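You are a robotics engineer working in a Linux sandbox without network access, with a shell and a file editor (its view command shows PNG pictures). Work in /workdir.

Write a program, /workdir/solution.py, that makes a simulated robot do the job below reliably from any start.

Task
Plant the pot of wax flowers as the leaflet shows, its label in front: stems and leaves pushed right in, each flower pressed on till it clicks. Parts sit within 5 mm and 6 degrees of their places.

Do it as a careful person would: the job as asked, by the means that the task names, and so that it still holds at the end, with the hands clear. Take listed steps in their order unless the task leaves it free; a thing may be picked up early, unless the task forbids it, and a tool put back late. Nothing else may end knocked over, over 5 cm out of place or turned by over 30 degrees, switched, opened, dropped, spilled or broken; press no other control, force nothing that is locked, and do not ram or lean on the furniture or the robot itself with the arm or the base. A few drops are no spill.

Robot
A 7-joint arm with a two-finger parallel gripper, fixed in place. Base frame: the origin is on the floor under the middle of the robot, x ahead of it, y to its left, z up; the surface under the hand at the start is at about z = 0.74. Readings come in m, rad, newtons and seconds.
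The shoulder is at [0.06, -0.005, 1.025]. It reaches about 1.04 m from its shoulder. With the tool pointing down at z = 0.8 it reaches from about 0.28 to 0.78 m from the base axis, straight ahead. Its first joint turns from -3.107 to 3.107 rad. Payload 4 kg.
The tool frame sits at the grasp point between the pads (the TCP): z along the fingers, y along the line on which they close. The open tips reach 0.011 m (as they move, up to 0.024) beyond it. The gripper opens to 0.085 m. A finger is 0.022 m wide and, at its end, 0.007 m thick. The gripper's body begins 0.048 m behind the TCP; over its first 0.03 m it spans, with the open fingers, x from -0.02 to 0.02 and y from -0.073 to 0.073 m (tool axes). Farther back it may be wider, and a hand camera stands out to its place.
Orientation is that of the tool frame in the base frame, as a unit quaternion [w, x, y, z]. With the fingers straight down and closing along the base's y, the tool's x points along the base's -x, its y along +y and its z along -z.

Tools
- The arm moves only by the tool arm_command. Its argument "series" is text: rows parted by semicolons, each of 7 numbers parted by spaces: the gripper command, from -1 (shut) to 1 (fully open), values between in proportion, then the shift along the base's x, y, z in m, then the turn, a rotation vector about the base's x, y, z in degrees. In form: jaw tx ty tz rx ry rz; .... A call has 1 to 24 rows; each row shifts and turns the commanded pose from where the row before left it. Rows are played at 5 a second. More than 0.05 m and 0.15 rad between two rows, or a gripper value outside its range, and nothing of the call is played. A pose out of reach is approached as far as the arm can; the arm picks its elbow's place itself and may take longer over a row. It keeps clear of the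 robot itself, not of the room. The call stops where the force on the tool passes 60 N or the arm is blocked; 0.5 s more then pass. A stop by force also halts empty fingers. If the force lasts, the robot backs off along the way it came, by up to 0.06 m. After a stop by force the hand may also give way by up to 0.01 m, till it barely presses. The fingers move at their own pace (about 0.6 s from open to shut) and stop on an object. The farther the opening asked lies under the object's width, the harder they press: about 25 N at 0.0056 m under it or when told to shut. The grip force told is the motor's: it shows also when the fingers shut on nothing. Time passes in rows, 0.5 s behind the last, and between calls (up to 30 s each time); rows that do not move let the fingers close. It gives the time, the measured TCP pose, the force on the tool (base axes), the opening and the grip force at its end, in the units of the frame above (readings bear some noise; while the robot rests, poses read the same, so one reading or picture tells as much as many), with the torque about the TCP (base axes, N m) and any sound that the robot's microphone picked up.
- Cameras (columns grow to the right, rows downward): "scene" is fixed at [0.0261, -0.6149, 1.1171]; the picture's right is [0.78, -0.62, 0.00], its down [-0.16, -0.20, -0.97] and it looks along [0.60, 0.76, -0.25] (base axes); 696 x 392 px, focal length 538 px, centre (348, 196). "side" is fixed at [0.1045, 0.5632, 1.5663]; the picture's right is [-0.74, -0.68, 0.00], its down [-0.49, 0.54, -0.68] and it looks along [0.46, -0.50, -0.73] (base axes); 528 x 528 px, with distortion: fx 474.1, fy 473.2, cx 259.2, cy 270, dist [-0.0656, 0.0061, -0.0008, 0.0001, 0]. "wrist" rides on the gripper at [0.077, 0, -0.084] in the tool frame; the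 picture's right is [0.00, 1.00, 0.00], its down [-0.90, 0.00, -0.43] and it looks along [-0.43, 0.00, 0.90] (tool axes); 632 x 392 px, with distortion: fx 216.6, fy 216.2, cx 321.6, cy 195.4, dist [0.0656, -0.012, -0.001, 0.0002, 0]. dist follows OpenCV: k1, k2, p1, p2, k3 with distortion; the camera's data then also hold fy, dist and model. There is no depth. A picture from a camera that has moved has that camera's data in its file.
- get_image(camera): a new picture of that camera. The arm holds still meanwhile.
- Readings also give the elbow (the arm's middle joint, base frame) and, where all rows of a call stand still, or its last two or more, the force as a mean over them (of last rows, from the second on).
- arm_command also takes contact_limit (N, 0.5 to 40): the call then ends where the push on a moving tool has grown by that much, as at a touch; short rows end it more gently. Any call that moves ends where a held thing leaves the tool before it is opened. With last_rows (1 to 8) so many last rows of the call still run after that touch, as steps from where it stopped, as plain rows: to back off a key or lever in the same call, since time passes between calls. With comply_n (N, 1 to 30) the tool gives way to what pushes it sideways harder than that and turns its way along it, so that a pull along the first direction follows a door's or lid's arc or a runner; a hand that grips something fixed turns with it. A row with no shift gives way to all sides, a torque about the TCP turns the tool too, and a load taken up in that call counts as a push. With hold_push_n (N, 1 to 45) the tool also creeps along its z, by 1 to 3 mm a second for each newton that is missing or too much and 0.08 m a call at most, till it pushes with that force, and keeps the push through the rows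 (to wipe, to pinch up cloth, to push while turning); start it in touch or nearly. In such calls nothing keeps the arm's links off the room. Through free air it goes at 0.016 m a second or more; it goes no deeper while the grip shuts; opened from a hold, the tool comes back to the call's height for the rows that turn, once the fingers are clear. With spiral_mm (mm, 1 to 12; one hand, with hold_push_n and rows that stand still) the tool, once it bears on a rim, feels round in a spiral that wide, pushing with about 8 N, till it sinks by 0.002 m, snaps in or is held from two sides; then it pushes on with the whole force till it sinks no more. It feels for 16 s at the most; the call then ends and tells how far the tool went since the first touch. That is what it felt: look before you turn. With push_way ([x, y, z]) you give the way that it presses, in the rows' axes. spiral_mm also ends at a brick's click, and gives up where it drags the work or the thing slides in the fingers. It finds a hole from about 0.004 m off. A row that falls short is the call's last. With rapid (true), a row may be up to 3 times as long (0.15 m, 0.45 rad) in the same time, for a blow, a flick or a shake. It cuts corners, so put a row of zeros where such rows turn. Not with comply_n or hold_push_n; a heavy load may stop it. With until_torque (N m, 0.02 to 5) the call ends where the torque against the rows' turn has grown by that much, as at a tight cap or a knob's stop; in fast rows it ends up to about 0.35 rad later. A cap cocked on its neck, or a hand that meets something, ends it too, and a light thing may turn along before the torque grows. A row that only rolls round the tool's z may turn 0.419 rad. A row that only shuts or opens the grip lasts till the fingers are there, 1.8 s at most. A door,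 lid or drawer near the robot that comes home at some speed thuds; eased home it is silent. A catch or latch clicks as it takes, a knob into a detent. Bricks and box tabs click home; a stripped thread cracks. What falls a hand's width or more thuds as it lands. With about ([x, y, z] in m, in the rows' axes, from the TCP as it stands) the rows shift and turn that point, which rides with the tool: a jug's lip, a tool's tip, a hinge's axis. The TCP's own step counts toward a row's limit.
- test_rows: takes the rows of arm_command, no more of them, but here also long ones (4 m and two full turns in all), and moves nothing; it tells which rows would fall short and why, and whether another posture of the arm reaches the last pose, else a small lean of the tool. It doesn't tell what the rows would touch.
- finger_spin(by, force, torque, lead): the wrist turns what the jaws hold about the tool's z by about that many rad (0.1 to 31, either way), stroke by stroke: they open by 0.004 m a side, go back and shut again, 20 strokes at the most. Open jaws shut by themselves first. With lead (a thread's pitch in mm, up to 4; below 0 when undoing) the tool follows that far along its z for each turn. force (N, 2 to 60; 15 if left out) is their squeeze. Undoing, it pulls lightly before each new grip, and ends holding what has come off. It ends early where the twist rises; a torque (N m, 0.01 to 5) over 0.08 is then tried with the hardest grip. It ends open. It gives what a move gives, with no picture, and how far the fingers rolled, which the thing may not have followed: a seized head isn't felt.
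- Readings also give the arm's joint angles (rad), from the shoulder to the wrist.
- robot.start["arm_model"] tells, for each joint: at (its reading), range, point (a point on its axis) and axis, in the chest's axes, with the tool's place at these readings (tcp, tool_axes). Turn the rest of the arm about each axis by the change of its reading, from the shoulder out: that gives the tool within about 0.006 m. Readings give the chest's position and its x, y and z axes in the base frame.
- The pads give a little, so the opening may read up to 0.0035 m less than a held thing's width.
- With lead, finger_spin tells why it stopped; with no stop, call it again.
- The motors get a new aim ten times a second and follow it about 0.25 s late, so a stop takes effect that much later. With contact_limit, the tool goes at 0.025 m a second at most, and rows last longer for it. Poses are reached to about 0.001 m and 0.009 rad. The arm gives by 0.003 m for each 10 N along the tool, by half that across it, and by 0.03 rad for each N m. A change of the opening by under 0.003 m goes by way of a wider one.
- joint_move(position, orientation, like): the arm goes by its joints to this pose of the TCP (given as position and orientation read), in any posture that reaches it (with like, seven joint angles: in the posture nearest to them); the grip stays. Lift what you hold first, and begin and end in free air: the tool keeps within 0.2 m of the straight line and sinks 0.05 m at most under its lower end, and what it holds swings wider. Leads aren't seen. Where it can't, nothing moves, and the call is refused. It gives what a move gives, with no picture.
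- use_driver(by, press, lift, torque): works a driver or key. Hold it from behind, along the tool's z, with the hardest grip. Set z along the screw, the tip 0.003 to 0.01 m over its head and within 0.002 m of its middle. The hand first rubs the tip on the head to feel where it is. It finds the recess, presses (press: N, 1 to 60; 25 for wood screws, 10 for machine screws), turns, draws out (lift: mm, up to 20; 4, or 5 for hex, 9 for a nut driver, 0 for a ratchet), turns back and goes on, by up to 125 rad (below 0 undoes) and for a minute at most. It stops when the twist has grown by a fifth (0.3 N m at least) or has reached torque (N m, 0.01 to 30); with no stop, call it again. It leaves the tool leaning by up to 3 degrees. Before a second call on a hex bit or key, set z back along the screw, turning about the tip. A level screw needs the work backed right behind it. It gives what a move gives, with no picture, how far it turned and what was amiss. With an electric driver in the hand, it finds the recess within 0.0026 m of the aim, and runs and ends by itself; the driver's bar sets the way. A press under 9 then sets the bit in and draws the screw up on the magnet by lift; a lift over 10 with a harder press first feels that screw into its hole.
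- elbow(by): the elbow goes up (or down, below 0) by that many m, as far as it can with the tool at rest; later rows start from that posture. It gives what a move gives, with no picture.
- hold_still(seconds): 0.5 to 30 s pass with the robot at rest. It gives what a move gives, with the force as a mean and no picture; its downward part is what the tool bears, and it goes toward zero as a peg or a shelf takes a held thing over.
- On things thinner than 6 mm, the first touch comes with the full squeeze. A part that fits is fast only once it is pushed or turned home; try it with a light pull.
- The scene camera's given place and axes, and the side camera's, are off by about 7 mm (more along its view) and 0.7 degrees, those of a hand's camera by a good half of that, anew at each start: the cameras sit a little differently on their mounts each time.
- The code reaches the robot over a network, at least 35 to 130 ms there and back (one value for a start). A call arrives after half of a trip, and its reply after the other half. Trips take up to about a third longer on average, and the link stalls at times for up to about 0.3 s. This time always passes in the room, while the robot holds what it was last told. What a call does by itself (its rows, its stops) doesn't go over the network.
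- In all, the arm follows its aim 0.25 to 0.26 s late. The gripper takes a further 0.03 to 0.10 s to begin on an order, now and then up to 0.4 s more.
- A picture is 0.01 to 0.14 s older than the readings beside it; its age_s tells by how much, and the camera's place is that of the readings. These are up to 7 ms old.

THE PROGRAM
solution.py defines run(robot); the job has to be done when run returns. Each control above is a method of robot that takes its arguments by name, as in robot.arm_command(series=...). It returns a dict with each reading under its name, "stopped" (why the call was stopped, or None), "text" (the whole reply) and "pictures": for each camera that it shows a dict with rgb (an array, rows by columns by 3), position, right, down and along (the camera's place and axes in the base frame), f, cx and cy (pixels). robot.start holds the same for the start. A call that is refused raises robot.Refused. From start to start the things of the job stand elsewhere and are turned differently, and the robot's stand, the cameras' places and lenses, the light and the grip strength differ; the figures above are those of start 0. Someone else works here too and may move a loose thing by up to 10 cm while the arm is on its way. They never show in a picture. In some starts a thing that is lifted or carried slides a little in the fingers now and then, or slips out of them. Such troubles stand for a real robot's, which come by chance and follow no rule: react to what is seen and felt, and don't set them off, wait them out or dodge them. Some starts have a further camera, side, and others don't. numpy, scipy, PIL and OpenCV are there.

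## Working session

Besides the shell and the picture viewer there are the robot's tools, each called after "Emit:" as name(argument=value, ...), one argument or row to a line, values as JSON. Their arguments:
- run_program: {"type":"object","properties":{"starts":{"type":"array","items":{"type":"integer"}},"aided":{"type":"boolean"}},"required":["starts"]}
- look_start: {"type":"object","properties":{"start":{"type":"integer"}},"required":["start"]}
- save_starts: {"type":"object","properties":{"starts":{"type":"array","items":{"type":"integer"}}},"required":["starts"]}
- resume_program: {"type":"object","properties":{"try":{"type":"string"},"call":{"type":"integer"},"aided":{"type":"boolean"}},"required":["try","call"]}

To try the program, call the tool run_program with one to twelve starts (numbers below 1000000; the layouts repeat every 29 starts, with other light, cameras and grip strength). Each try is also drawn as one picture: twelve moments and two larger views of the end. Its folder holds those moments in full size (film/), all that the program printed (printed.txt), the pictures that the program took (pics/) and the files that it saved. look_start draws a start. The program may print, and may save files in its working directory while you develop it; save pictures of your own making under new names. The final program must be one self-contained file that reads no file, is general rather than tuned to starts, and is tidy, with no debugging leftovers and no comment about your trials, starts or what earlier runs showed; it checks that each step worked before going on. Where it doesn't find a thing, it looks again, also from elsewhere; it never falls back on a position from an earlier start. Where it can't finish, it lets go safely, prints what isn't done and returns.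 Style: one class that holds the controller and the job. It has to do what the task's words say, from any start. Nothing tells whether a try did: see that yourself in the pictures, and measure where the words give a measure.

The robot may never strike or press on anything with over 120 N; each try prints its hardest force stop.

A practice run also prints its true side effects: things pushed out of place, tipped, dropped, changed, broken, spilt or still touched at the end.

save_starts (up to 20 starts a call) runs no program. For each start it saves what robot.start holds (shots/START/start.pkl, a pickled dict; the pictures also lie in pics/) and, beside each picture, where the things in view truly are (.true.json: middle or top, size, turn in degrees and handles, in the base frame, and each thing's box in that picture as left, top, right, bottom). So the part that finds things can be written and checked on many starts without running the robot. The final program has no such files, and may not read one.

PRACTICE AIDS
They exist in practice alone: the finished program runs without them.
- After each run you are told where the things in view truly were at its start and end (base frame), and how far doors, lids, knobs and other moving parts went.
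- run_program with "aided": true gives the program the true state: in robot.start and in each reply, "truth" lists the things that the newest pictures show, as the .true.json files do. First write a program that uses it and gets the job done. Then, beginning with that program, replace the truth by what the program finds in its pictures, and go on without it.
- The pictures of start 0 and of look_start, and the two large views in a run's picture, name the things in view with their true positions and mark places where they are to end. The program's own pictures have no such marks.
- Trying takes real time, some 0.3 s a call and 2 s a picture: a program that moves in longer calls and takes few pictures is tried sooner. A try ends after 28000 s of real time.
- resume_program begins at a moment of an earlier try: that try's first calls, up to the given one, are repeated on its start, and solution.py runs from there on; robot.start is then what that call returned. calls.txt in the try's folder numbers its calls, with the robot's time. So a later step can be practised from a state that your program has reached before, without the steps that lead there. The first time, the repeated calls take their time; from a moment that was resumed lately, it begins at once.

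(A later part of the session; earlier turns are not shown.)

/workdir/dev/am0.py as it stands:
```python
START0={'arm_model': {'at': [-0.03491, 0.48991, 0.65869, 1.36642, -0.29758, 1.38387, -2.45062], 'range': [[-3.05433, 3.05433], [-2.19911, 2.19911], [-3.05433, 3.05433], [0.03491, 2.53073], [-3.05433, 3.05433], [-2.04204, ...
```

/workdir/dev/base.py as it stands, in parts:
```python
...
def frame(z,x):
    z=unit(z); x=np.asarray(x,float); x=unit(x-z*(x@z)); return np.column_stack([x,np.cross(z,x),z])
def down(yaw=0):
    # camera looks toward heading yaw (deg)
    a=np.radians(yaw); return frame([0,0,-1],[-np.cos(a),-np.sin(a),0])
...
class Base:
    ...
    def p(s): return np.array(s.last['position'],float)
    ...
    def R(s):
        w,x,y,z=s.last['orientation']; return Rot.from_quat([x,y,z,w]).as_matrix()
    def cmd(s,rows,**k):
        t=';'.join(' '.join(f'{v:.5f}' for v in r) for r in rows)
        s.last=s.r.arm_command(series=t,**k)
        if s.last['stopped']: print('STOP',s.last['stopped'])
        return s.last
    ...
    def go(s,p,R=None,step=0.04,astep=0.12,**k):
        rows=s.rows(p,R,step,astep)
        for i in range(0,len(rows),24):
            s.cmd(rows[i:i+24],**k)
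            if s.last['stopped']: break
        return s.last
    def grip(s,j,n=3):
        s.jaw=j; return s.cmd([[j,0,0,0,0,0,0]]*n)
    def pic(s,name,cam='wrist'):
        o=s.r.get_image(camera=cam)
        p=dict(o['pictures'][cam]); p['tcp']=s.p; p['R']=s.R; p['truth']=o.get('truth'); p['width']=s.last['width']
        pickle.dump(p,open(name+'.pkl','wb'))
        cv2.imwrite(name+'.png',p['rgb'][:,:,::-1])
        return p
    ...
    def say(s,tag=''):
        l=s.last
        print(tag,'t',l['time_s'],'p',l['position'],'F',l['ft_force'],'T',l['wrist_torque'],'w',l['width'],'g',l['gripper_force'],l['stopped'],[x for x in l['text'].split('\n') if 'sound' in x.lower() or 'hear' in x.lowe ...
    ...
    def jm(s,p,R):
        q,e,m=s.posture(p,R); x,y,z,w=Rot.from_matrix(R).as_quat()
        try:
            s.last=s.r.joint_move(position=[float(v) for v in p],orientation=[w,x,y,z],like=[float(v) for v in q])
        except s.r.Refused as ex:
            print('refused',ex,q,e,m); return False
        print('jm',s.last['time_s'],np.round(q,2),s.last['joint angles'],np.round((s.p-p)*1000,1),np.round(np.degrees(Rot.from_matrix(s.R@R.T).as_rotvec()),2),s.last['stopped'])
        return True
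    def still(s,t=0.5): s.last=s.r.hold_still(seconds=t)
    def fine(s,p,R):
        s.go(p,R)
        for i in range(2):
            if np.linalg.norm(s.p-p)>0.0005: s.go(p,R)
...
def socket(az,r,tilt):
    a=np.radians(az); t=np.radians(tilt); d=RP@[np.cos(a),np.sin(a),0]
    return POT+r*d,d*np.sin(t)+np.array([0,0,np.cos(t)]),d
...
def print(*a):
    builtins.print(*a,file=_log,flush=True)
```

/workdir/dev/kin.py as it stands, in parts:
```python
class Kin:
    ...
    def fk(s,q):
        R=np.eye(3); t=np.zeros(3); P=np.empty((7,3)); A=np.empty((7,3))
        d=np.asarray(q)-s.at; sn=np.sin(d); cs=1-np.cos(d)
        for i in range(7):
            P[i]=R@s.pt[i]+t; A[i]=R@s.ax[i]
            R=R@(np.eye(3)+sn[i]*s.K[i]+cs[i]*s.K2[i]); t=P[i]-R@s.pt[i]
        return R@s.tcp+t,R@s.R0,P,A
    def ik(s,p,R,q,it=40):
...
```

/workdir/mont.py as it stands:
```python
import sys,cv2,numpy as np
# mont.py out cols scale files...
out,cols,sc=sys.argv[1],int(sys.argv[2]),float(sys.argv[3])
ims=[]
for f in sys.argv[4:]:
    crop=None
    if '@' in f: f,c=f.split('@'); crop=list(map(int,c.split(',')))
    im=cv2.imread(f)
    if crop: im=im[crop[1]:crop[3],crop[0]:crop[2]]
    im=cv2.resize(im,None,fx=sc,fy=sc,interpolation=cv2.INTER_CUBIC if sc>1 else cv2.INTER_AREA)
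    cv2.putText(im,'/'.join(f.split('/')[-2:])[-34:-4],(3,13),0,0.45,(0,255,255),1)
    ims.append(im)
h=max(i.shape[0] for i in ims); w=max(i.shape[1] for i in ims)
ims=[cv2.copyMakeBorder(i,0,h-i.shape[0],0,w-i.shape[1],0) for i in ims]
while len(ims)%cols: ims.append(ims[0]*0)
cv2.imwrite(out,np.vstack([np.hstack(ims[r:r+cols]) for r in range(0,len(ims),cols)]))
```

View /workdir/pics/b.png

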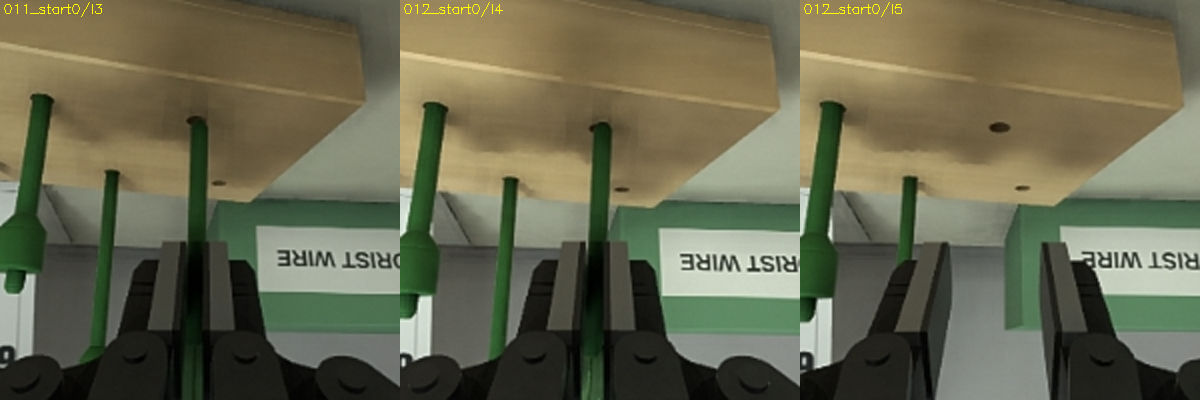

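```bash
cd /workdir; cat > dev/cl0.py <<'EOF'
import numpy as np
from scipy.spatial.transform import Rotation as Rot
np.set_printoptions(precision=0,suppress=True,linewidth=170)
def unit(v): return np.asarray(v,float)/np.linalg.norm(v)
def ext(w): return 0.024-0.0594*(1-np.sqrt(1-((w/2-0.005)/0.0594)**2))
def boxes(w):
    e=ext(w); h=w/2
    F=[(-.011,.011,h,h+.008,e-.006,e),(-.011,.011,h,h+.013,e-.037,e-.006),(-.0135,.0135,h,h+.022,e-.046,e-.037),(-.02,.02,h-.002,h+.031,e-.06,e-.042),(-.02,.02,h-.01,max(.047,h+.031),-.05,e-.058)]
    B=F+[(a,b,-d,-c,f,g) for a,b,c,d,f,g in F]
    y=.063+h*.24
    B+=[(-.02,.02,-y,y,-.095,-.048),(-.038,.038,-.038,.038,-.14,-.07),(-.055,-.035,-.018,.018,-.123,-.085),(.03,.098,-.022,.022,-.118,-.083),(.0,.08,-.045,.045,-.168,-.138),(-.046,.046,-.046,.046,-.3,-.14)]
    B=np.array(B); return B[:,::2],B[:,1::2]
def clear(p,R,w,P):
    lo,hi=boxes(w); X=(P-p)@R
    d=np.maximum(lo[:,None]-X,X-hi[:,None]); D=np.linalg.norm(np.maximum(d,0),axis=2)+np.minimum(d.max(2),0)
    z=p[2]+np.minimum(lo*R[2],hi*R[2]).sum(1).min()+0.072
    return D.min(),z
def sock(az,r,t):
    a=np.radians(az);t=np.radians(t);d=np.array([np.cos(a),np.sin(a),0]); return r*d,d*np.sin(t)+[0,0,np.cos(t)]
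def cyl(b,a,r,h0,h1):
    u=unit(np.cross(a,[0,1,.1]));v=np.cross(a,u);t=np.arange(24)*np.pi/12
    return np.vstack([b+a*h+r*(np.cos(t)[:,None]*u+np.sin(t)[:,None]*v) for h in np.linspace(h0,h1,int((h1-h0)/.005)+2)])
S={'c':(*sock(0,0,0),.156,.039),'bl':(*sock(135,.028,14),.121,.03),'br':(*sock(45,.028,14),.121,.03),'fl':(*sock(225,.028,14),.086,.03),'fr':(*sock(315,.028,14),.086,.03)}
def stem(k): m,a,L,h=S[k]; return np.vstack([cyl(m,a,.003,0,L-.03),cyl(m,a,.0065,L-.05,L-.036)])
def head(k): m,a,L,h=S[k]; b=m+a*(L-.036); return np.vstack([cyl(b,a,.012,0,h),cyl(b,a,.024,.007,h),cyl(b,a,.018,h-.001,h)])
pot=cyl(np.zeros(3),np.array([0,0,1.]),.06,-.07,.001)
P=np.vstack([pot]+[stem(k) for k in S]+[head(k) for k in S])
m,a=sock(0,.042,25); f=np.array([0,-1.,0]); o=np.cross(f,a)*-1; o*=np.sign(o[0])
for beta in (35,45):
  for depth in (.015,.03):
    row=[];tz=[]
    for psi in range(0,181,15):
        b=np.radians(beta); s=np.radians(psi); u=f*np.cos(s)+o*np.sin(s)
        z=-(a*np.cos(b)+u*np.sin(b)); x=-a*np.sin(b)+u*np.cos(b); R=np.c_[x,np.cross(z,x),z]
        r=[clear(m+a*(.056-dd)-u*.0035-R@[.011,0,.024],R,w,P) for dd,w in((depth,.016),(0,.006),(-.01,.006))]
        row.append(min(c for c,_ in r)); tz.append(r[0][1])
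    print(beta,depth,np.array(row)*1000,np.array(tz)*1000)
print('pinch')
for lean in (-20,0,20):
  for w in (.022,.034):
    row=[]
    for psi in range(-90,91,15):
        s=np.radians(psi); x=o*np.cos(s)-f*np.sin(s); R=np.c_[x,np.cross(-a,x),-a]@Rot.from_euler('y',-lean,degrees=True).as_matrix()
        row.append(clear(m+a*.066-R@[0,0,.016],R,w,P)[0])
    print(lean,w,np.array(row)*1000)
print('heads; spin of camera azimuth 0..345')
for k,others in (('fr',['fl']),('br',['fl','fr','bl']),('c',['fl','fr','bl','br'])):
  Q=np.vstack([pot]+[stem(j) for j in S if j!=k]+[head(j) for j in others]); m,a,L,h=S[k]
  for lean in (0,15,30,40):
    row=[]
    for az in range(0,360,15):
        x=np.array([np.cos(np.radians(az)),np.sin(np.radians(az)),0]); x=unit(x-a*(x@a)); R=np.c_[x,np.cross(-a,x),-a]@Rot.from_euler('y',-lean,degrees=True).as_matrix()
        row.append(clear(m+a*(L-.036+.016)-R@[0,0,.010],R,.053,Q)[0])
    print(k,lean,np.array(row)*1000)
EOF
python dev/cl0.py
```

```text
35 0.015 [-2. -2.  0.  2.  1.  1.  0. -0.  0. -2. -7. -9. -8.] [102. 103. 104.  98.  91.  88.  89.  88.  91.  98. 104. 103. 102.]
35 0.03 [ -9.  -9.  -7.  -3.  -0.  -0.   2.   5.   2.  -4. -11. -16. -19.] [89. 89. 90. 85. 78. 75. 75. 75. 78. 85. 90. 89. 89.]
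45 0.015 [ -6.  -5.   0.   2.   1.   1.   1.   2.   4.   0.  -4.  -8. -11.] [102.  98.  86.  75.  68.  65.  65.  65.  68.  75.  86.  98. 102.]
45 0.03 [ -9.  -9.  -7.  -2.   1.   1.   3.   7.   8.   1.  -6. -13. -20.] [89. 85. 72. 62. 55. 51. 52. 51. 55. 62. 72. 85. 89.]
pinch
-20 0.022 [-8. -7. -0.  2.  1. -1. -8. -9. -7. -3. -1.  2.  2.]
-20 0.034 [-8. -7. -2. -2. -2. -1. -8. -8. -8. -7. -4. -0. -1.]
0 0.022 [-2.  2.  2.  3.  1.  2.  5. -2. -3. -3. -3. -4. -2.]
0 0.034 [-3. -2. -2. -2. -2. -0.  4. -3. -6. -6. -6. -6. -3.]
20 0.022 [ 2.  1.  1.  3.  3.  4.  5.  8.  1. -1. -4. -8. -8.]
20 0.034 [-1. -3. -3. -2. -2. -0.  4.  8. -0. -5. -8. -8. -8.]
heads; spin of camera azimuth 0..345
fr 0 [10. -0. -9. -9. -9. -0. -1. -2.  2.  8. 16. 16. 10. -0. -9. -9. -9. -0. -1. -2.  2.  8. 16. 16.]
fr 15 [14.  6. -3. -8. -8. -8. -1. -1.  2. 10. 13.  9.  0. -8. -8. -8. -3. -1. -1. -0.  2.  7. 15. 16.]
fr 30 [13.  6.  2. -5. -9. -9. -8. -5. -1.  1. -1. -5. -8. -9. -9. -5.  1. -1. -1. -0.  3.  7. 15. 17.]
fr 40 [ 13.   6.  -1.   0.  -8.  -9.  -9. -13. -12. -10. -12. -13.  -9.  -9.  -8.   0.  -1.  -1.  -1.   0.   3.   7.  15.  17.]
br 0 [17. 16. 17. 19. 12.  9. 11.  9.  6.  7.  6. 10. 17. 16. 17. 19. 12.  9. 11.  9.  6.  7.  6. 10.]
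br 15 [15. 18. 19. 18. 12. 10. 10.  9.  6.  7.  6.  9. 14. 14. 16. 19. 12.  9. 11.  9.  6.  7.  6. 10.]
br 30 [14. 17. 21. 18. 13. 11.  9.  9.  7.  7.  6.  2.  5. 12. 15. 10.  8.  9.  5.  2.  6.  7.  7. 10.]
br 40 [13. 15. 20. 18. 14. 12.  9.  6.  3.  4.  5. -1. -1.  6.  9.  3.  3.  6. -1. -1.  5.  7.  7. 10.]
c 0 [11.  9.  9.  9.  9.  9. 11.  9.  9.  9.  9.  9. 11.  9.  9.  9.  9.  9. 11.  9.  9.  9.  9.  9.]
c 15 [11. 11.  9.  7.  6.  7. 11.  7.  6.  7.  9. 11. 11.  7.  6.  6.  9. 11. 13. 11.  9.  6.  6.  7.]
c 30 [13. 11.  6.  5.  5.  7. 13.  7.  5.  5.  6. 11. 13.  6.  5.  5.  7. 11. 15. 11.  7.  5.  5.  6.]
c 40 [14. 10.  5.  5.  4.  8. 14.  8.  4.  5.  5. 10. 14.  8.  4.  4.  6. 10. 16. 10.  6.  4.  4.  8.]
```

```bash
cd /workdir; sed -i 's/-R@\[.011,0,.024\]/-R@[-.011,0,.024]/' dev/cl0.py; python dev/cl0.py | head -4; python mont.py pics/b.png 5 2.0 runs/004_start0/{red,pink,orange,blue,white}.png@240,110,400,270; ls runs/009_start0 runs/010_start0 | tr '\n' ' '
```

```text
35 0.015 [ -8.  -6.   0.   3.   6.  10.  14.  16.  13.   4.  -3.  -8. -12.] [91. 90. 89. 81. 73. 69. 70. 69. 73. 81. 89. 90. 91.]
35 0.03 [ -9.  -9.  -5.  -0.   5.   6.   6.   6.   5.   6.  -3. -11. -19.] [77. 76. 75. 68. 60. 56. 56. 56. 60. 68. 75. 76. 77.]
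45 0.015 [ -9.  -8.   0.   4.   7.  11.  14.  16.  17.  10.   0.  -6. -15.] [88. 83. 68. 57. 49. 45. 45. 45. 49. 57. 68. 83. 88.]
45 0.03 [ -9.  -9.  -3.   2.   3.   5.   3.   5.   3.   2.   3.  -6. -14.] [75. 69. 55. 43. 35. 31. 31. 31. 35. 43. 55. 69. 75.]
runs/009_start0: a0.pkl a0.png a1.pkl a1.png a2.pkl a2.png a3.pkl a3.png a4.pkl a4.png a4s.pkl a4s.png a5.pkl a5.png a6.pkl a6.png a7.pkl a7.png a7s.pkl a7s.png b0.pkl b0.png b1.pkl b1.png b2.pkl b2.png b3.pkl b3.png calls.txt film film.png pics printed.txt solution.py  runs/010_start0: c0.pkl c0.png c1.pkl c1.png c2.pkl c2.png c3.pkl c3.png c3s.pkl c3s.png calls.txt film film.png log.txt orange.pkl orange.png pics pink.pkl pink.png printed.txt red.pkl red.png solution.py white.pkl white.png 
```

View /workdir/pics/b.png

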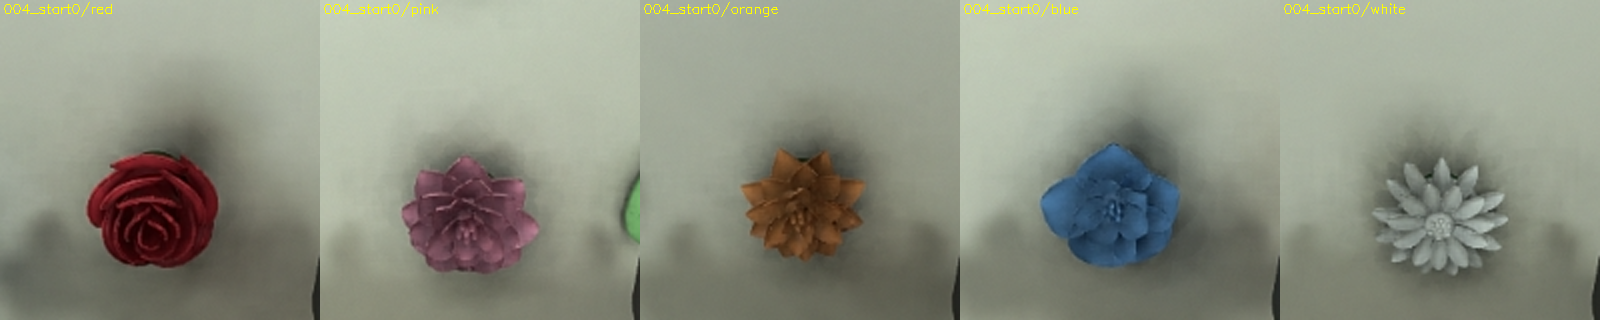

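```bash
cd /workdir; cat > dev/e9.py <<'EOF'
def lean(h,t):
    return down(h)@Rot.from_euler('y',-t,degrees=True).as_matrix()
def lf(s,tag,name='leaf pick'):
    o=s.r.get_image(camera='side'); print(tag,[(t['centre'],t['yaw'],t['tilt']) for t in o['truth'] if (name in t['name'] and t['centre'][1]>0) or 'clay' in t['name']])
def jm2(s,p,R):
    k=s.k; best=None; rng=np.random.default_rng(0); az=np.arctan2(p[1],p[0]-0.06)
    for i in range(40):
        q,e=k.ik(p,R,[az,0.6,0,1.3,rng.uniform(-2,2),rng.uniform(-1.5,1.5),rng.uniform(-3,3)]); q=(q+np.pi)%(2*np.pi)-np.pi
        m=np.minimum(q-k.lo,k.hi-q).min(); c=e*1000+max(0,0.3-m)*10+abs(q[2])+0.1*np.abs(q-s.last['joint angles']).max()
        if best is None or c<best[0]: best=c,q,e,m
    s.posture=lambda p,R:best[1:]
    return s.jm(p,R)
def run(robot):
    s=Base(robot); s.jaw=-1; s.last=robot.hold_still(seconds=0.5); s.k=Kin(START0)
    b=np.radians(45); ut=np.array([np.sin(b),0,np.cos(b)]); tipt=np.array([-.011,0,.024])+ut*0.056+np.array([np.cos(b),0,-np.sin(b)])*0.0035
    m,a,d=socket(180,0.042,25); f=RP@[0,-1,0]; o=unit(d-a*(d@a)); ps=np.radians(112); u=f*np.cos(ps)+o*np.sin(ps)
    R=frame(-(a*np.cos(b)+u*np.sin(b)),-a); g=m-R@tipt
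    s.go(s.p+[0,0.05,0.1]); jm2(s,g+a*0.05+u*0.04+[0,0,0.08],R); s.go(g+a*0.03,R); s.pic('m0'); s.fine(g+a*0.006,R); s.pic('m1'); lf(s,'g')
    s.go(g-a*0.02,R,step=0.005,contact_limit=3); s.say('in'); print(R.T@(s.p-g)*1000,(s.p-g)@a); s.pic('m2'); s.pic('m2s','side'); lf(s,'in')
    s.grip(-0.6,1); s.say('open'); lf(s,'open'); s.pic('m3'); s.go(s.p+u*0.04); lf(s,'back'); s.go(s.p+[0,0,0.12]); s.jaw=-0.45
    def pose(ps):
        ps=np.radians(ps); R=frame(-a,o*np.cos(ps)-f*np.sin(ps)); return m+a*0.074-R@[0,0,0.018],R
    g,R=pose(-68); jm2(s,g+a*0.05,R); s.pic('n0'); s.fine(g+a*0.03,R); s.pic('n1'); s.go(g,R,step=0.01,contact_limit=4); s.say('down'); s.pic('n2')
    s.grip(-1,1); s.say('pinch'); lf(s,'pinch'); s.pic('n3')
    g,R=pose(0); s.go(g,R); s.say('spun'); lf(s,'spun'); s.go(g-a*0.01,R,step=0.003,contact_limit=4); s.say('push'); print((s.p-g)@a); lf(s,'push'); s.pic('n4')
    s.grip(-0.45,1); lf(s,'open'); s.go(s.p+a*0.05); s.pic('n5'); s.pic('n5s','side'); s.still(5); lf(s,'end')
    # funnel range with a short stem
    R=lean(70,0); st=np.array([0.617,0.303,0.832]); s.jaw=-0.3; s.go(s.p+[0,0,0.08])
    jm2(s,st+[0,0,.08],R); s.fine(st,R); s.grip(-1,1); s.go(st+[0,0,.04],R,step=0.01); s.go(st+[0,0,.2],R); s.pic('s0')
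    m,a,d=socket(315,0.028,14); R=frame(-a,[0,-1,0]); g=m+a*0.086
    jm2(s,g+a*0.1,R); s.go(g+a*0.02,R)
    for off in ([0,0,0],[0.002,0,0],[0,0.002,0],[-0.003,0,0],[0,-0.003,0],[0.004,0,0],[0,0.004,0],[-0.005,0,0]):
        h=g+R@off; s.fine(h+a*0.006,R); s.go(h-a*0.016,R,step=0.005,contact_limit=5); print(off,np.round(R.T@(s.p-g)*1000,1),s.last['ft_force']); lf(s,'  ','short')
        s.go(s.p+a*(0.008-(s.p-g)@a),step=0.01)
EOF
cat dev/kin.py dev/base.py dev/am0.py dev/e9.py > solution.py
```

```text
(no output)
```

Emit:
resume_program(
  try="011_start0",
  call=29,
  aided=true,
)

```text
start 0: the program ran to its end; ended at 140 s after 101 calls; force stops 0; side effects: posy stem is still touched; picture: runs/013_start0/film.png
truly, at the start (base frame, m): clay flower pot middle [0.576, 0.153, 0.777], turned -96.0 degrees; short stem middle [0.621, 0.352, 0.789], turned -95.0 degrees; short stem middle [0.617, 0.303, 0.789], turned -95.0 degrees; medium stem middle [0.679, 0.372, 0.806], turned -95.0 degrees; medium stem middle [0.675, 0.322, 0.806], turned -95.0 degrees; long stem middle [0.686, 0.422, 0.824], turned -95.0 degrees; leaf pick middle [0.654, -0.102, 0.745], turned 61.0 degrees; leaf pick middle [0.505, 0.278, 0.745], turned -61.0 degrees; pink peony head middle [0.689, -0.192, 0.755], turned -148.0 degrees; blue blossom head middle [0.462, -0.034, 0.752], turned -27.0 degrees; orange succulent head middle [0.608, -0.008, 0.755], turned -24.0 degrees; white daisy head middle [0.584, -0.197, 0.75], turned 113.0 degrees; red rose head middle [0.452, 0.059, 0.759], turned -106.0 degrees; dried moss pack middle [0.86, -0.33, 0.785], turned -95.0 degrees
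truly, at the end (base frame, m): clay flower pot middle [0.576, 0.153, 0.777], turned -96.0 degrees; short stem middle [0.621, 0.352, 0.789], turned -95.0 degrees; short stem middle [0.542, 0.132, 0.862], turned -76.0 degrees; medium stem middle [0.679, 0.372, 0.806], turned -95.0 degrees; medium stem middle [0.675, 0.322, 0.806], turned -95.0 degrees; long stem middle [0.576, 0.152, 0.86], turned -105.0 degrees; leaf pick middle [0.654, -0.102, 0.745], turned 61.0 degrees; leaf pick middle [0.487, 0.208, 0.745], turned -82.0 degrees; pink peony head middle [0.689, -0.192, 0.755], turned -148.0 degrees; blue blossom head middle [0.462, -0.034, 0.752], turned -27.0 degrees; orange succulent head middle [0.608, -0.008, 0.755], turned -24.0 degrees; white daisy head middle [0.584, -0.197, 0.75], turned 113.0 degrees; red rose head middle [0.452, 0.059, 0.759], turned -106.0 degrees; stem holder middle [0.649, 0.35, 0.756], turned -95.0 degrees; flower pot leaflet middle [0.869, 0.11, 0.873], turned -90.0 degrees
```

```bash
cd /workdir; d=$(ls -d runs/* | tail -1); cut -c1-230 $d/log.txt | sed 's/the force on the tool changed.*//' 
```

```text
refused it found no way there; nothing moved [ 0.55811196  1.47557869  1.44035459 -0.46331797 -0.54327575  2.75364058
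  0.82526428] 0.1275509250495901 -0.711600580666607
g [([0.576, 0.153, 0.777], -96.0, 0), ([0.554, 0.254, 0.913], -40.0, 21)]
in t 48.1 p [0.5632, 0.2662, 0.9187] F [0.5, 0.2, -0.2] T [0.03, 0.03, 0.0] w 0.0058 g 23.4 None []
[-53.07700515 -28.73283224 -32.35355732] 0.06040853003913729
in [([0.576, 0.153, 0.777], -96.0, 0), ([0.554, 0.25, 0.909], -39.0, 20)]
open t 49.5 p [0.5631, 0.2665, 0.9193] F [1.2, -0.5, 0.2] T [0.02, -0.01, -0.04] w 0.0168 g 0.1 None ['heard: thud']
open [([0.576, 0.153, 0.777], -96.0, 0), ([0.487, 0.208, 0.745], -82.0, 90)]
back [([0.576, 0.153, 0.777], -96.0, 0), ([0.487, 0.208, 0.745], -82.0, 90)]
jm 57.0 [0.62 0.99 0.01 0.7  0.32 1.75 2.05] [0.62, 0.984, 0.007, 0.698, 0.319, 1.745, 2.047] [ 0.1 -0.1  0.5] [ 0.15 -0.07 -0.2 ] None
down t 62.0 p [0.5828, 0.2338, 0.8962] F [0.4, 0.6, -1.4] T [0.02, -0.06, 0.01] w 0.0229 g 0.0 None []
pinch t 63.2 p [0.5827, 0.234, 0.8965] F [1.0, 0.4, -0.7] T [-0.02, 0.02, 0.03] w 0.0 g 20.0 None []
pinch [([0.576, 0.153, 0.777], -96.0, 0), ([0.487, 0.208, 0.745], -82.0, 90)]
spun t 66.0 p [0.5853, 0.2347, 0.8945] F [0.4, -1.1, -0.4] T [0.02, 0.0, -0.02] w 0.0 g 20.2 None []
spun [([0.576, 0.153, 0.777], -96.0, 0), ([0.487, 0.208, 0.745], -82.0, 90)]
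push t 67.5 p [0.5826, 0.2305, 0.8856] F [0.5, -0.9, 0.3] T [-0.06, -0.01, 0.01] w 0.0 g 20.4 None []
-0.010545683384052368
push [([0.576, 0.153, 0.777], -96.0, 0), ([0.487, 0.208, 0.745], -82.0, 90)]
open [([0.576, 0.153, 0.777], -96.0, 0), ([0.487, 0.208, 0.745], -82.0, 90)]
end [([0.576, 0.153, 0.777], -96.0, 0), ([0.487, 0.208, 0.745], -82.0, 90)]
jm 87.7 [ 0.46  0.89 -0.09  0.89  0.07  1.35 -2.45] [0.48, 0.89, -0.038, 0.899, 0.03, 1.351, -2.426] [ 0.2 -0.4  0.4] [ 0.16 -0.03  0.3 ] None
jm 98.4 [ 0.16  0.29  0.01  1.72 -0.16  0.92 -1.62] [0.15, 0.291, 0.0, 1.723, -0.15, 0.92, -1.627] [-0.2  0.  -0.1] [-0.12 -0.11  0.04] None
[0, 0, 0] [-0.2 -0.2 18.1] [-1.8, 0.5, -0.2]
   [([0.576, 0.153, 0.777], -96.0, 0), ([0.621, 0.352, 0.789], -95.0, 0), ([0.55, 0.132, 0.836], -74.0, 14)]
[0.002, 0, 0] [ 1.9 -0.2 17.5] [1.6, 0.5, 0.9]
   [([0.576, 0.153, 0.777], -96.0, 0), ([0.621, 0.352, 0.789], -95.0, 0), ([0.549, 0.131, 0.836], -74.0, 15)]
[0, 0.002, 0] [ 1.6  1.3 15.9] [2.0, 0.3, 0.9]
   [([0.576, 0.153, 0.777], -96.0, 0), ([0.621, 0.352, 0.789], -95.0, 0), ([0.548, 0.131, 0.838], -75.0, 16)]
STOP stopped in row 3: 
[-0.003, 0, 0] [-3.  -0.4 -0.4] [-0.2, -1.1, 0.0]
   [([0.576, 0.153, 0.777], -96.0, 0), ([0.621, 0.352, 0.789], -95.0, 0), ([0.546, 0.133, 0.854], -75.0, 16)]
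[0, -0.003, 0] [ 0.9 -2.2 15.3] [-1.9, 0.2, 0.4]
   [([0.576, 0.153, 0.777], -96.0, 0), ([0.621, 0.352, 0.789], -95.0, 0), ([0.55, 0.131, 0.839], -76.0, 14)]
[0.004, 0, 0] [ 4.   0.5 14.3] [0.2, 1.1, 0.8]
   [([0.576, 0.153, 0.777], -96.0, 0), ([0.621, 0.352, 0.789], -95.0, 0), ([0.548, 0.129, 0.839], -76.0, 17)]
STOP stopped in row 3: 
[0, 0.004, 0] [ 0.2  3.6 -0.2] [0.1, -0.3, -0.1]
   [([0.576, 0.153, 0.777], -96.0, 0), ([0.621, 0.352, 0.789], -95.0, 0), ([0.542, 0.13, 0.853], -76.0, 16)]
STOP stopped in row 4: 
[-0.005, 0, 0] [-4.5  0.4  4.8] [0.1, 0.1, 0.4]
   [([0.576, 0.153, 0.777], -96.0, 0), ([0.621, 0.352, 0.789], -95.0, 0), ([0.546, 0.136, 0.85], -76.0, 17)]
```

```bash
cd /workdir; python - <<'EOF'
s=open('dev/e9.py').read()
s=s[:s.index('    # funnel range')].replace('np.radians(112)','np.radians(55)').replace('pose(-68)','pose(28)').replace('g-a*0.02,R','g-a*0.014,R').replace("jm2(s,g+a*0.05+u*0.04+[0,0,0.08],R);","assert jm2(s,g+a*0.05+u*0.04+[0,0,0.08],R);")
open('dev/e10.py','w').write(s)
open('dev/e11.py','w').write(s[:s.index('def run')]+'''
def pot(s):
    t=[t for t in s.r.get_image(camera='side')['truth'] if 'clay' in t['name']][0]; return np.array(t['centre']),t['yaw']
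def run(robot):
    s=Base(robot); s.k=Kin(robot.start)
    c,yaw=pot(s); print(c,yaw)
    def turn(tag,head0,w,ang,push,shut=None):
        c,yaw=pot(s); e=0.024-0.0594*(1-np.sqrt(1-((w/2-0.005)/0.0594)**2))
        h=(yaw+head0-150+90)%180+150-90
        R=down(h); s.jaw=w/0.0425-1; g=np.r_[c[:2],0.808+e]
        jm2(s,g+[0,0,0.04],R); s.fine(g+[0,0,0.009],R); s.go(g-[0,0,0.004],R,step=0.003,contact_limit=3); print('touch',np.round((s.p-g)*1000,1))
        if shut is not None: s.grip(shut,1); s.say('shut')
        n=int(np.ceil(abs(ang)/10)); k=dict(hold_push_n=push) if push else {}
        s.cmd([[s.jaw,0,0,0,0,0,0]]*3+[[s.jaw,0,0,0,0,0,ang/n]]*n,**k); s.say('turned'); s.pic(tag)
        if shut is not None: s.grip(w/0.0425-1,1)
        s.go(s.p+[0,0,0.04]); c2,y2=pot(s); print(tag,'asked',ang,'got',y2-yaw,np.round((c2-c)*1000))
    turn('soil',0,0.078,80,12)
    turn('soil2',0,0.078,-60,20)
    turn('rings',45,0.082,70,0,shut=0.55)
    turn('rings2',45,0.082,-90,6,shut=0.55)
''')
EOF
cat dev/kin.py dev/base.py dev/am0.py dev/e10.py > solution.py
```

```text
(no output)
```

Emit:
resume_program(
  try="011_start0",
  call=29,
  aided=true,
)

```text
start 0: the program crashed; ended at 41 s after 3 calls; force stops 0; side effects: posy leaf is still touched; picture: runs/014_start0/film.png
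truly, at the start (base frame, m): clay flower pot middle [0.576, 0.153, 0.777], turned -96.0 degrees; short stem middle [0.621, 0.352, 0.789], turned -95.0 degrees; short stem middle [0.617, 0.303, 0.789], turned -95.0 degrees; medium stem middle [0.679, 0.372, 0.806], turned -95.0 degrees; medium stem middle [0.675, 0.322, 0.806], turned -95.0 degrees; long stem middle [0.686, 0.422, 0.824], turned -95.0 degrees; leaf pick middle [0.654, -0.102, 0.745], turned 61.0 degrees; leaf pick middle [0.505, 0.278, 0.745], turned -61.0 degrees; pink peony head middle [0.689, -0.192, 0.755], turned -148.0 degrees; blue blossom head middle [0.462, -0.034, 0.752], turned -27.0 degrees; orange succulent head middle [0.608, -0.008, 0.755], turned -24.0 degrees; white daisy head middle [0.584, -0.197, 0.75], turned 113.0 degrees; red rose head middle [0.452, 0.059, 0.759], turned -106.0 degrees; dried moss pack middle [0.86, -0.33, 0.785], turned -95.0 degrees
truly, at the end (base frame, m): clay flower pot middle [0.576, 0.153, 0.777], turned -96.0 degrees; short stem middle [0.621, 0.352, 0.789], turned -95.0 degrees; short stem middle [0.617, 0.303, 0.789], turned -95.0 degrees; medium stem middle [0.679, 0.372, 0.806], turned -95.0 degrees; medium stem middle [0.675, 0.322, 0.806], turned -95.0 degrees; long stem middle [0.576, 0.153, 0.86], turned -105.0 degrees; leaf pick middle [0.654, -0.102, 0.745], turned 61.0 degrees; leaf pick middle [0.504, 0.329, 0.997], turned -62.0 degrees; pink peony head middle [0.689, -0.192, 0.755], turned -148.0 degrees; blue blossom head middle [0.462, -0.034, 0.752], turned -27.0 degrees; orange succulent head middle [0.608, -0.008, 0.755], turned -24.0 degrees; white daisy head middle [0.584, -0.197, 0.75], turned 113.0 degrees; red rose head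 middle [0.452, 0.059, 0.759], turned -106.0 degrees; stem holder middle [0.649, 0.35, 0.756], turned -95.0 degrees
Traceback (most recent call last):
  File "solution.py", line 130, in run
    s.go(s.p+[0,0.05,0.1]); assert jm2(s,g+a*0.05+u*0.04+[0,0,0.08],R); s.go(g+a*0.03,R); s.pic('m0'); s.fine(g+a*0.006,R); s.pic('m1'); lf(s,'g')
                                   ~~~^^^^^^^^^^^^^^^^^^^^^^^^^^^^^^^^
AssertionError
```

```bash
cd /workdir; d=$(ls -d runs/* | tail -1); cut -c1-200 $d/log.txt | sed 's/the force on the tool changed.*//'; cat dev/kin.py dev/base.py dev/e11.py > solution.py
```

```text
refused it found no way there; nothing moved [1.1880943  1.23485534 0.83464303 0.73364851 0.31444581 1.77379338
 1.54558292] 5.3597986107384244e-06 0.26824661997952326
```

Emit:
run_program(
  starts=[0],
  aided=true,
)

```text
start 0: the program ran to its end; ended at 47 s after 45 calls; force stops 0; side effects: none; picture: runs/015_start0/film.png
truly, at the start (base frame, m): clay flower pot middle [0.576, 0.153, 0.777], turned -96.0 degrees; short stem middle [0.621, 0.352, 0.789], turned -95.0 degrees; short stem middle [0.617, 0.303, 0.789], turned -95.0 degrees; medium stem middle [0.679, 0.372, 0.806], turned -95.0 degrees; medium stem middle [0.675, 0.322, 0.806], turned -95.0 degrees; long stem middle [0.686, 0.422, 0.824], turned -95.0 degrees; leaf pick middle [0.654, -0.102, 0.745], turned 61.0 degrees; leaf pick middle [0.505, 0.278, 0.745], turned -61.0 degrees; pink peony head middle [0.689, -0.192, 0.755], turned -148.0 degrees; blue blossom head middle [0.462, -0.034, 0.752], turned -27.0 degrees; orange succulent head middle [0.608, -0.008, 0.755], turned -24.0 degrees; white daisy head middle [0.584, -0.197, 0.75], turned 113.0 degrees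; red rose head middle [0.452, 0.059, 0.759], turned -106.0 degrees; dried moss pack middle [0.86, -0.33, 0.785], turned -95.0 degrees
truly, at the end (base frame, m): clay flower pot middle [0.588, 0.157, 0.777], turned -104.0 degrees; short stem middle [0.621, 0.352, 0.789], turned -95.0 degrees; short stem middle [0.617, 0.303, 0.789], turned -95.0 degrees; medium stem middle [0.679, 0.372, 0.806], turned -95.0 degrees; medium stem middle [0.675, 0.322, 0.806], turned -95.0 degrees; long stem middle [0.686, 0.422, 0.824], turned -95.0 degrees; leaf pick middle [0.654, -0.102, 0.745], turned 61.0 degrees; leaf pick middle [0.505, 0.278, 0.745], turned -61.0 degrees; pink peony head middle [0.689, -0.192, 0.755], turned -148.0 degrees; blue blossom head middle [0.462, -0.034, 0.752], turned -27.0 degrees; orange succulent head middle [0.608, -0.008, 0.755], turned -24.0 degrees; white daisy head middle [0.584, -0.197, 0.75], turned 113.0 degrees; red rose head middle [0.452, 0.059, 0.759], turned -106.0 degrees; stem holder middle [0.649, 0.35, 0.756], turned -95.0 degrees; flower pot leaflet middle [0.869, 0.11, 0.873], turned -90.0 degrees
```

```bash
cd /workdir; d=$(ls -d runs/* | tail -1); cut -c1-200 $d/log.txt | sed 's/the force on the tool changed.*//' | grep -v '^jm\|STOP'
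```

```text
[0.576 0.153 0.777] -96.0
touch [ 0.8 -0.6  0.2]
turned t 11.1 p [0.5801, 0.1539, 0.8194] F [1.2, 1.2, 12.4] T [0.19, 0.04, -0.34] w 0.0807 g 5.7 None []
soil asked 80 got 40.0 [3. 2. 0.]
touch [-1.3 -0.8  0.1]
turned t 21.8 p [0.5837, 0.1546, 0.8197] F [1.9, -0.3, 18.9] T [-0.29, -0.11, 0.41] w 0.0812 g 9.7 None []
soil2 asked -60 got -56.0 [7. 1. 0.]
touch [-0.3 -0.6  0.1]
shut t 31.4 p [0.5863, 0.1555, 0.8249] F [-1.8, -1.2, 8.1] T [-0.08, 0.13, 0.01] w 0.0684 g 10.2 None []
turned t 33.4 p [0.5857, 0.1575, 0.8262] F [0.4, -0.4, 0.2] T [0.0, -0.04, -0.03] w 0.0694 g 0.0 stopped in row 7: the held thing left the tool; the commanded pose is now the measured one []
rings asked 70 got 10.0 [1. 0. 0.]
touch [0.9 0.7 0.5]
shut t 43.3 p [0.5874, 0.1563, 0.8248] F [-2.4, -1.0, 7.7] T [-0.07, 0.06, 0.13] w 0.0686 g 9.6 None []
turned t 45.2 p [0.5878, 0.1561, 0.8261] F [0.1, 1.0, -0.1] T [-0.01, -0.01, -0.01] w 0.0657 g 0.9 stopped in row 6: the held thing left the tool; the commanded pose is now the measured one []
rings2 asked -90 got -2.0 [1. 1. 0.]
```

```bash
cd /workdir; cat > dev/t_ik.py <<'EOF'
import numpy as np,cv2,pickle
exec(open('dev/kin.py').read())
np.set_printoptions(precision=4,suppress=True,linewidth=150)
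for i in (0,24):
    d=pickle.load(open(f'shots/{i}/start.pkl','rb')); k=Kin(d)
    t,R,P,A=k.fk(np.zeros(7)); print(t);print(R);print(np.c_[P,A]); print(k.lo,k.hi)
print({a:(type(b).__name__) for a,b in d.items()}); print({a:b for a,b in d['pictures']['wrist'].items() if a!='rgb'})
EOF
python dev/t_ik.py
```

```text
[0.0598 0.0012 2.0693]
[[-1.     -0.     -0.0001]
 [ 0.     -1.     -0.    ]
 [-0.0001 -0.      1.    ]]
[[ 0.06   -0.0001  0.8963  0.      0.      1.    ]
 [ 0.06   -0.0055  1.0247 -0.      1.      0.    ]
 [ 0.06   -0.0119  1.235   0.0001 -0.     -1.    ]
 [ 0.0599 -0.0055  1.4454  0.0001  1.      0.    ]
 [ 0.0599  0.0008  1.6539  0.     -0.     -1.    ]
 [ 0.0599  0.001   1.7598  0.0001  1.      0.    ]
 [ 0.0598  0.0012  1.9273  0.0001  0.     -1.    ]]
[-3.0543 -2.1991 -3.0543  0.0349 -3.0543 -2.042  -3.0543] [3.0543 2.1991 3.0543 2.5307 3.0543 2.042  3.0543]
[0.06   0.0015 2.0694]
[[-1.     -0.0002  0.0001]
 [ 0.0002 -1.     -0.    ]
 [ 0.0001 -0.      1.    ]]
[[ 0.0601  0.0001  0.8964  0.      0.      1.    ]
 [ 0.0601 -0.0052  1.0248  0.      1.      0.    ]
 [ 0.0601 -0.0116  1.2352 -0.0001 -0.     -1.    ]
 [ 0.0601 -0.0053  1.4455  0.0001  1.      0.    ]
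 [ 0.0601  0.0011  1.6539  0.      0.     -1.    ]
 [ 0.06    0.0013  1.7599  0.0002  1.      0.0001]
 [ 0.06    0.0015  1.9274 -0.0001  0.     -1.    ]]
[-3.0543 -2.1991 -3.0543  0.0349 -3.0543 -2.042  -3.0543] [3.0543 2.1991 3.0543 2.5307 3.0543 2.042  3.0543]
{'stopped': 'NoneType', 'text': 'str', 'time_s': 'float', 'position': 'list', 'orientation': 'list', 'ft_force': 'list', 'wrist_torque': 'list', 'width': 'float', 'gripper_force': 'float', 'joint angles': 'list', 'elbow': 'list', 'chest position': 'list', 'chest axes': 'list', 'pictures': 'dict', 'arm_model': 'dict'}
{'position': array([-0.1364, -0.371 ,  1.1309]), 'right': array([0.0003, 1.    , 0.0004]), 'down': array([ 0.9026, -0.0004,  0.4306]), 'along': array([ 0.4306,  0.0003, -0.9026]), 'f': 216.6, 'cx': 321.6, 'cy': 195.4, 'fy': 216.2, 'dist': array([ 0.0656, -0.012 , -0.001 ,  0.0002,  0.    ]), 'model': 'radial', 'age_s': 0.12}
```

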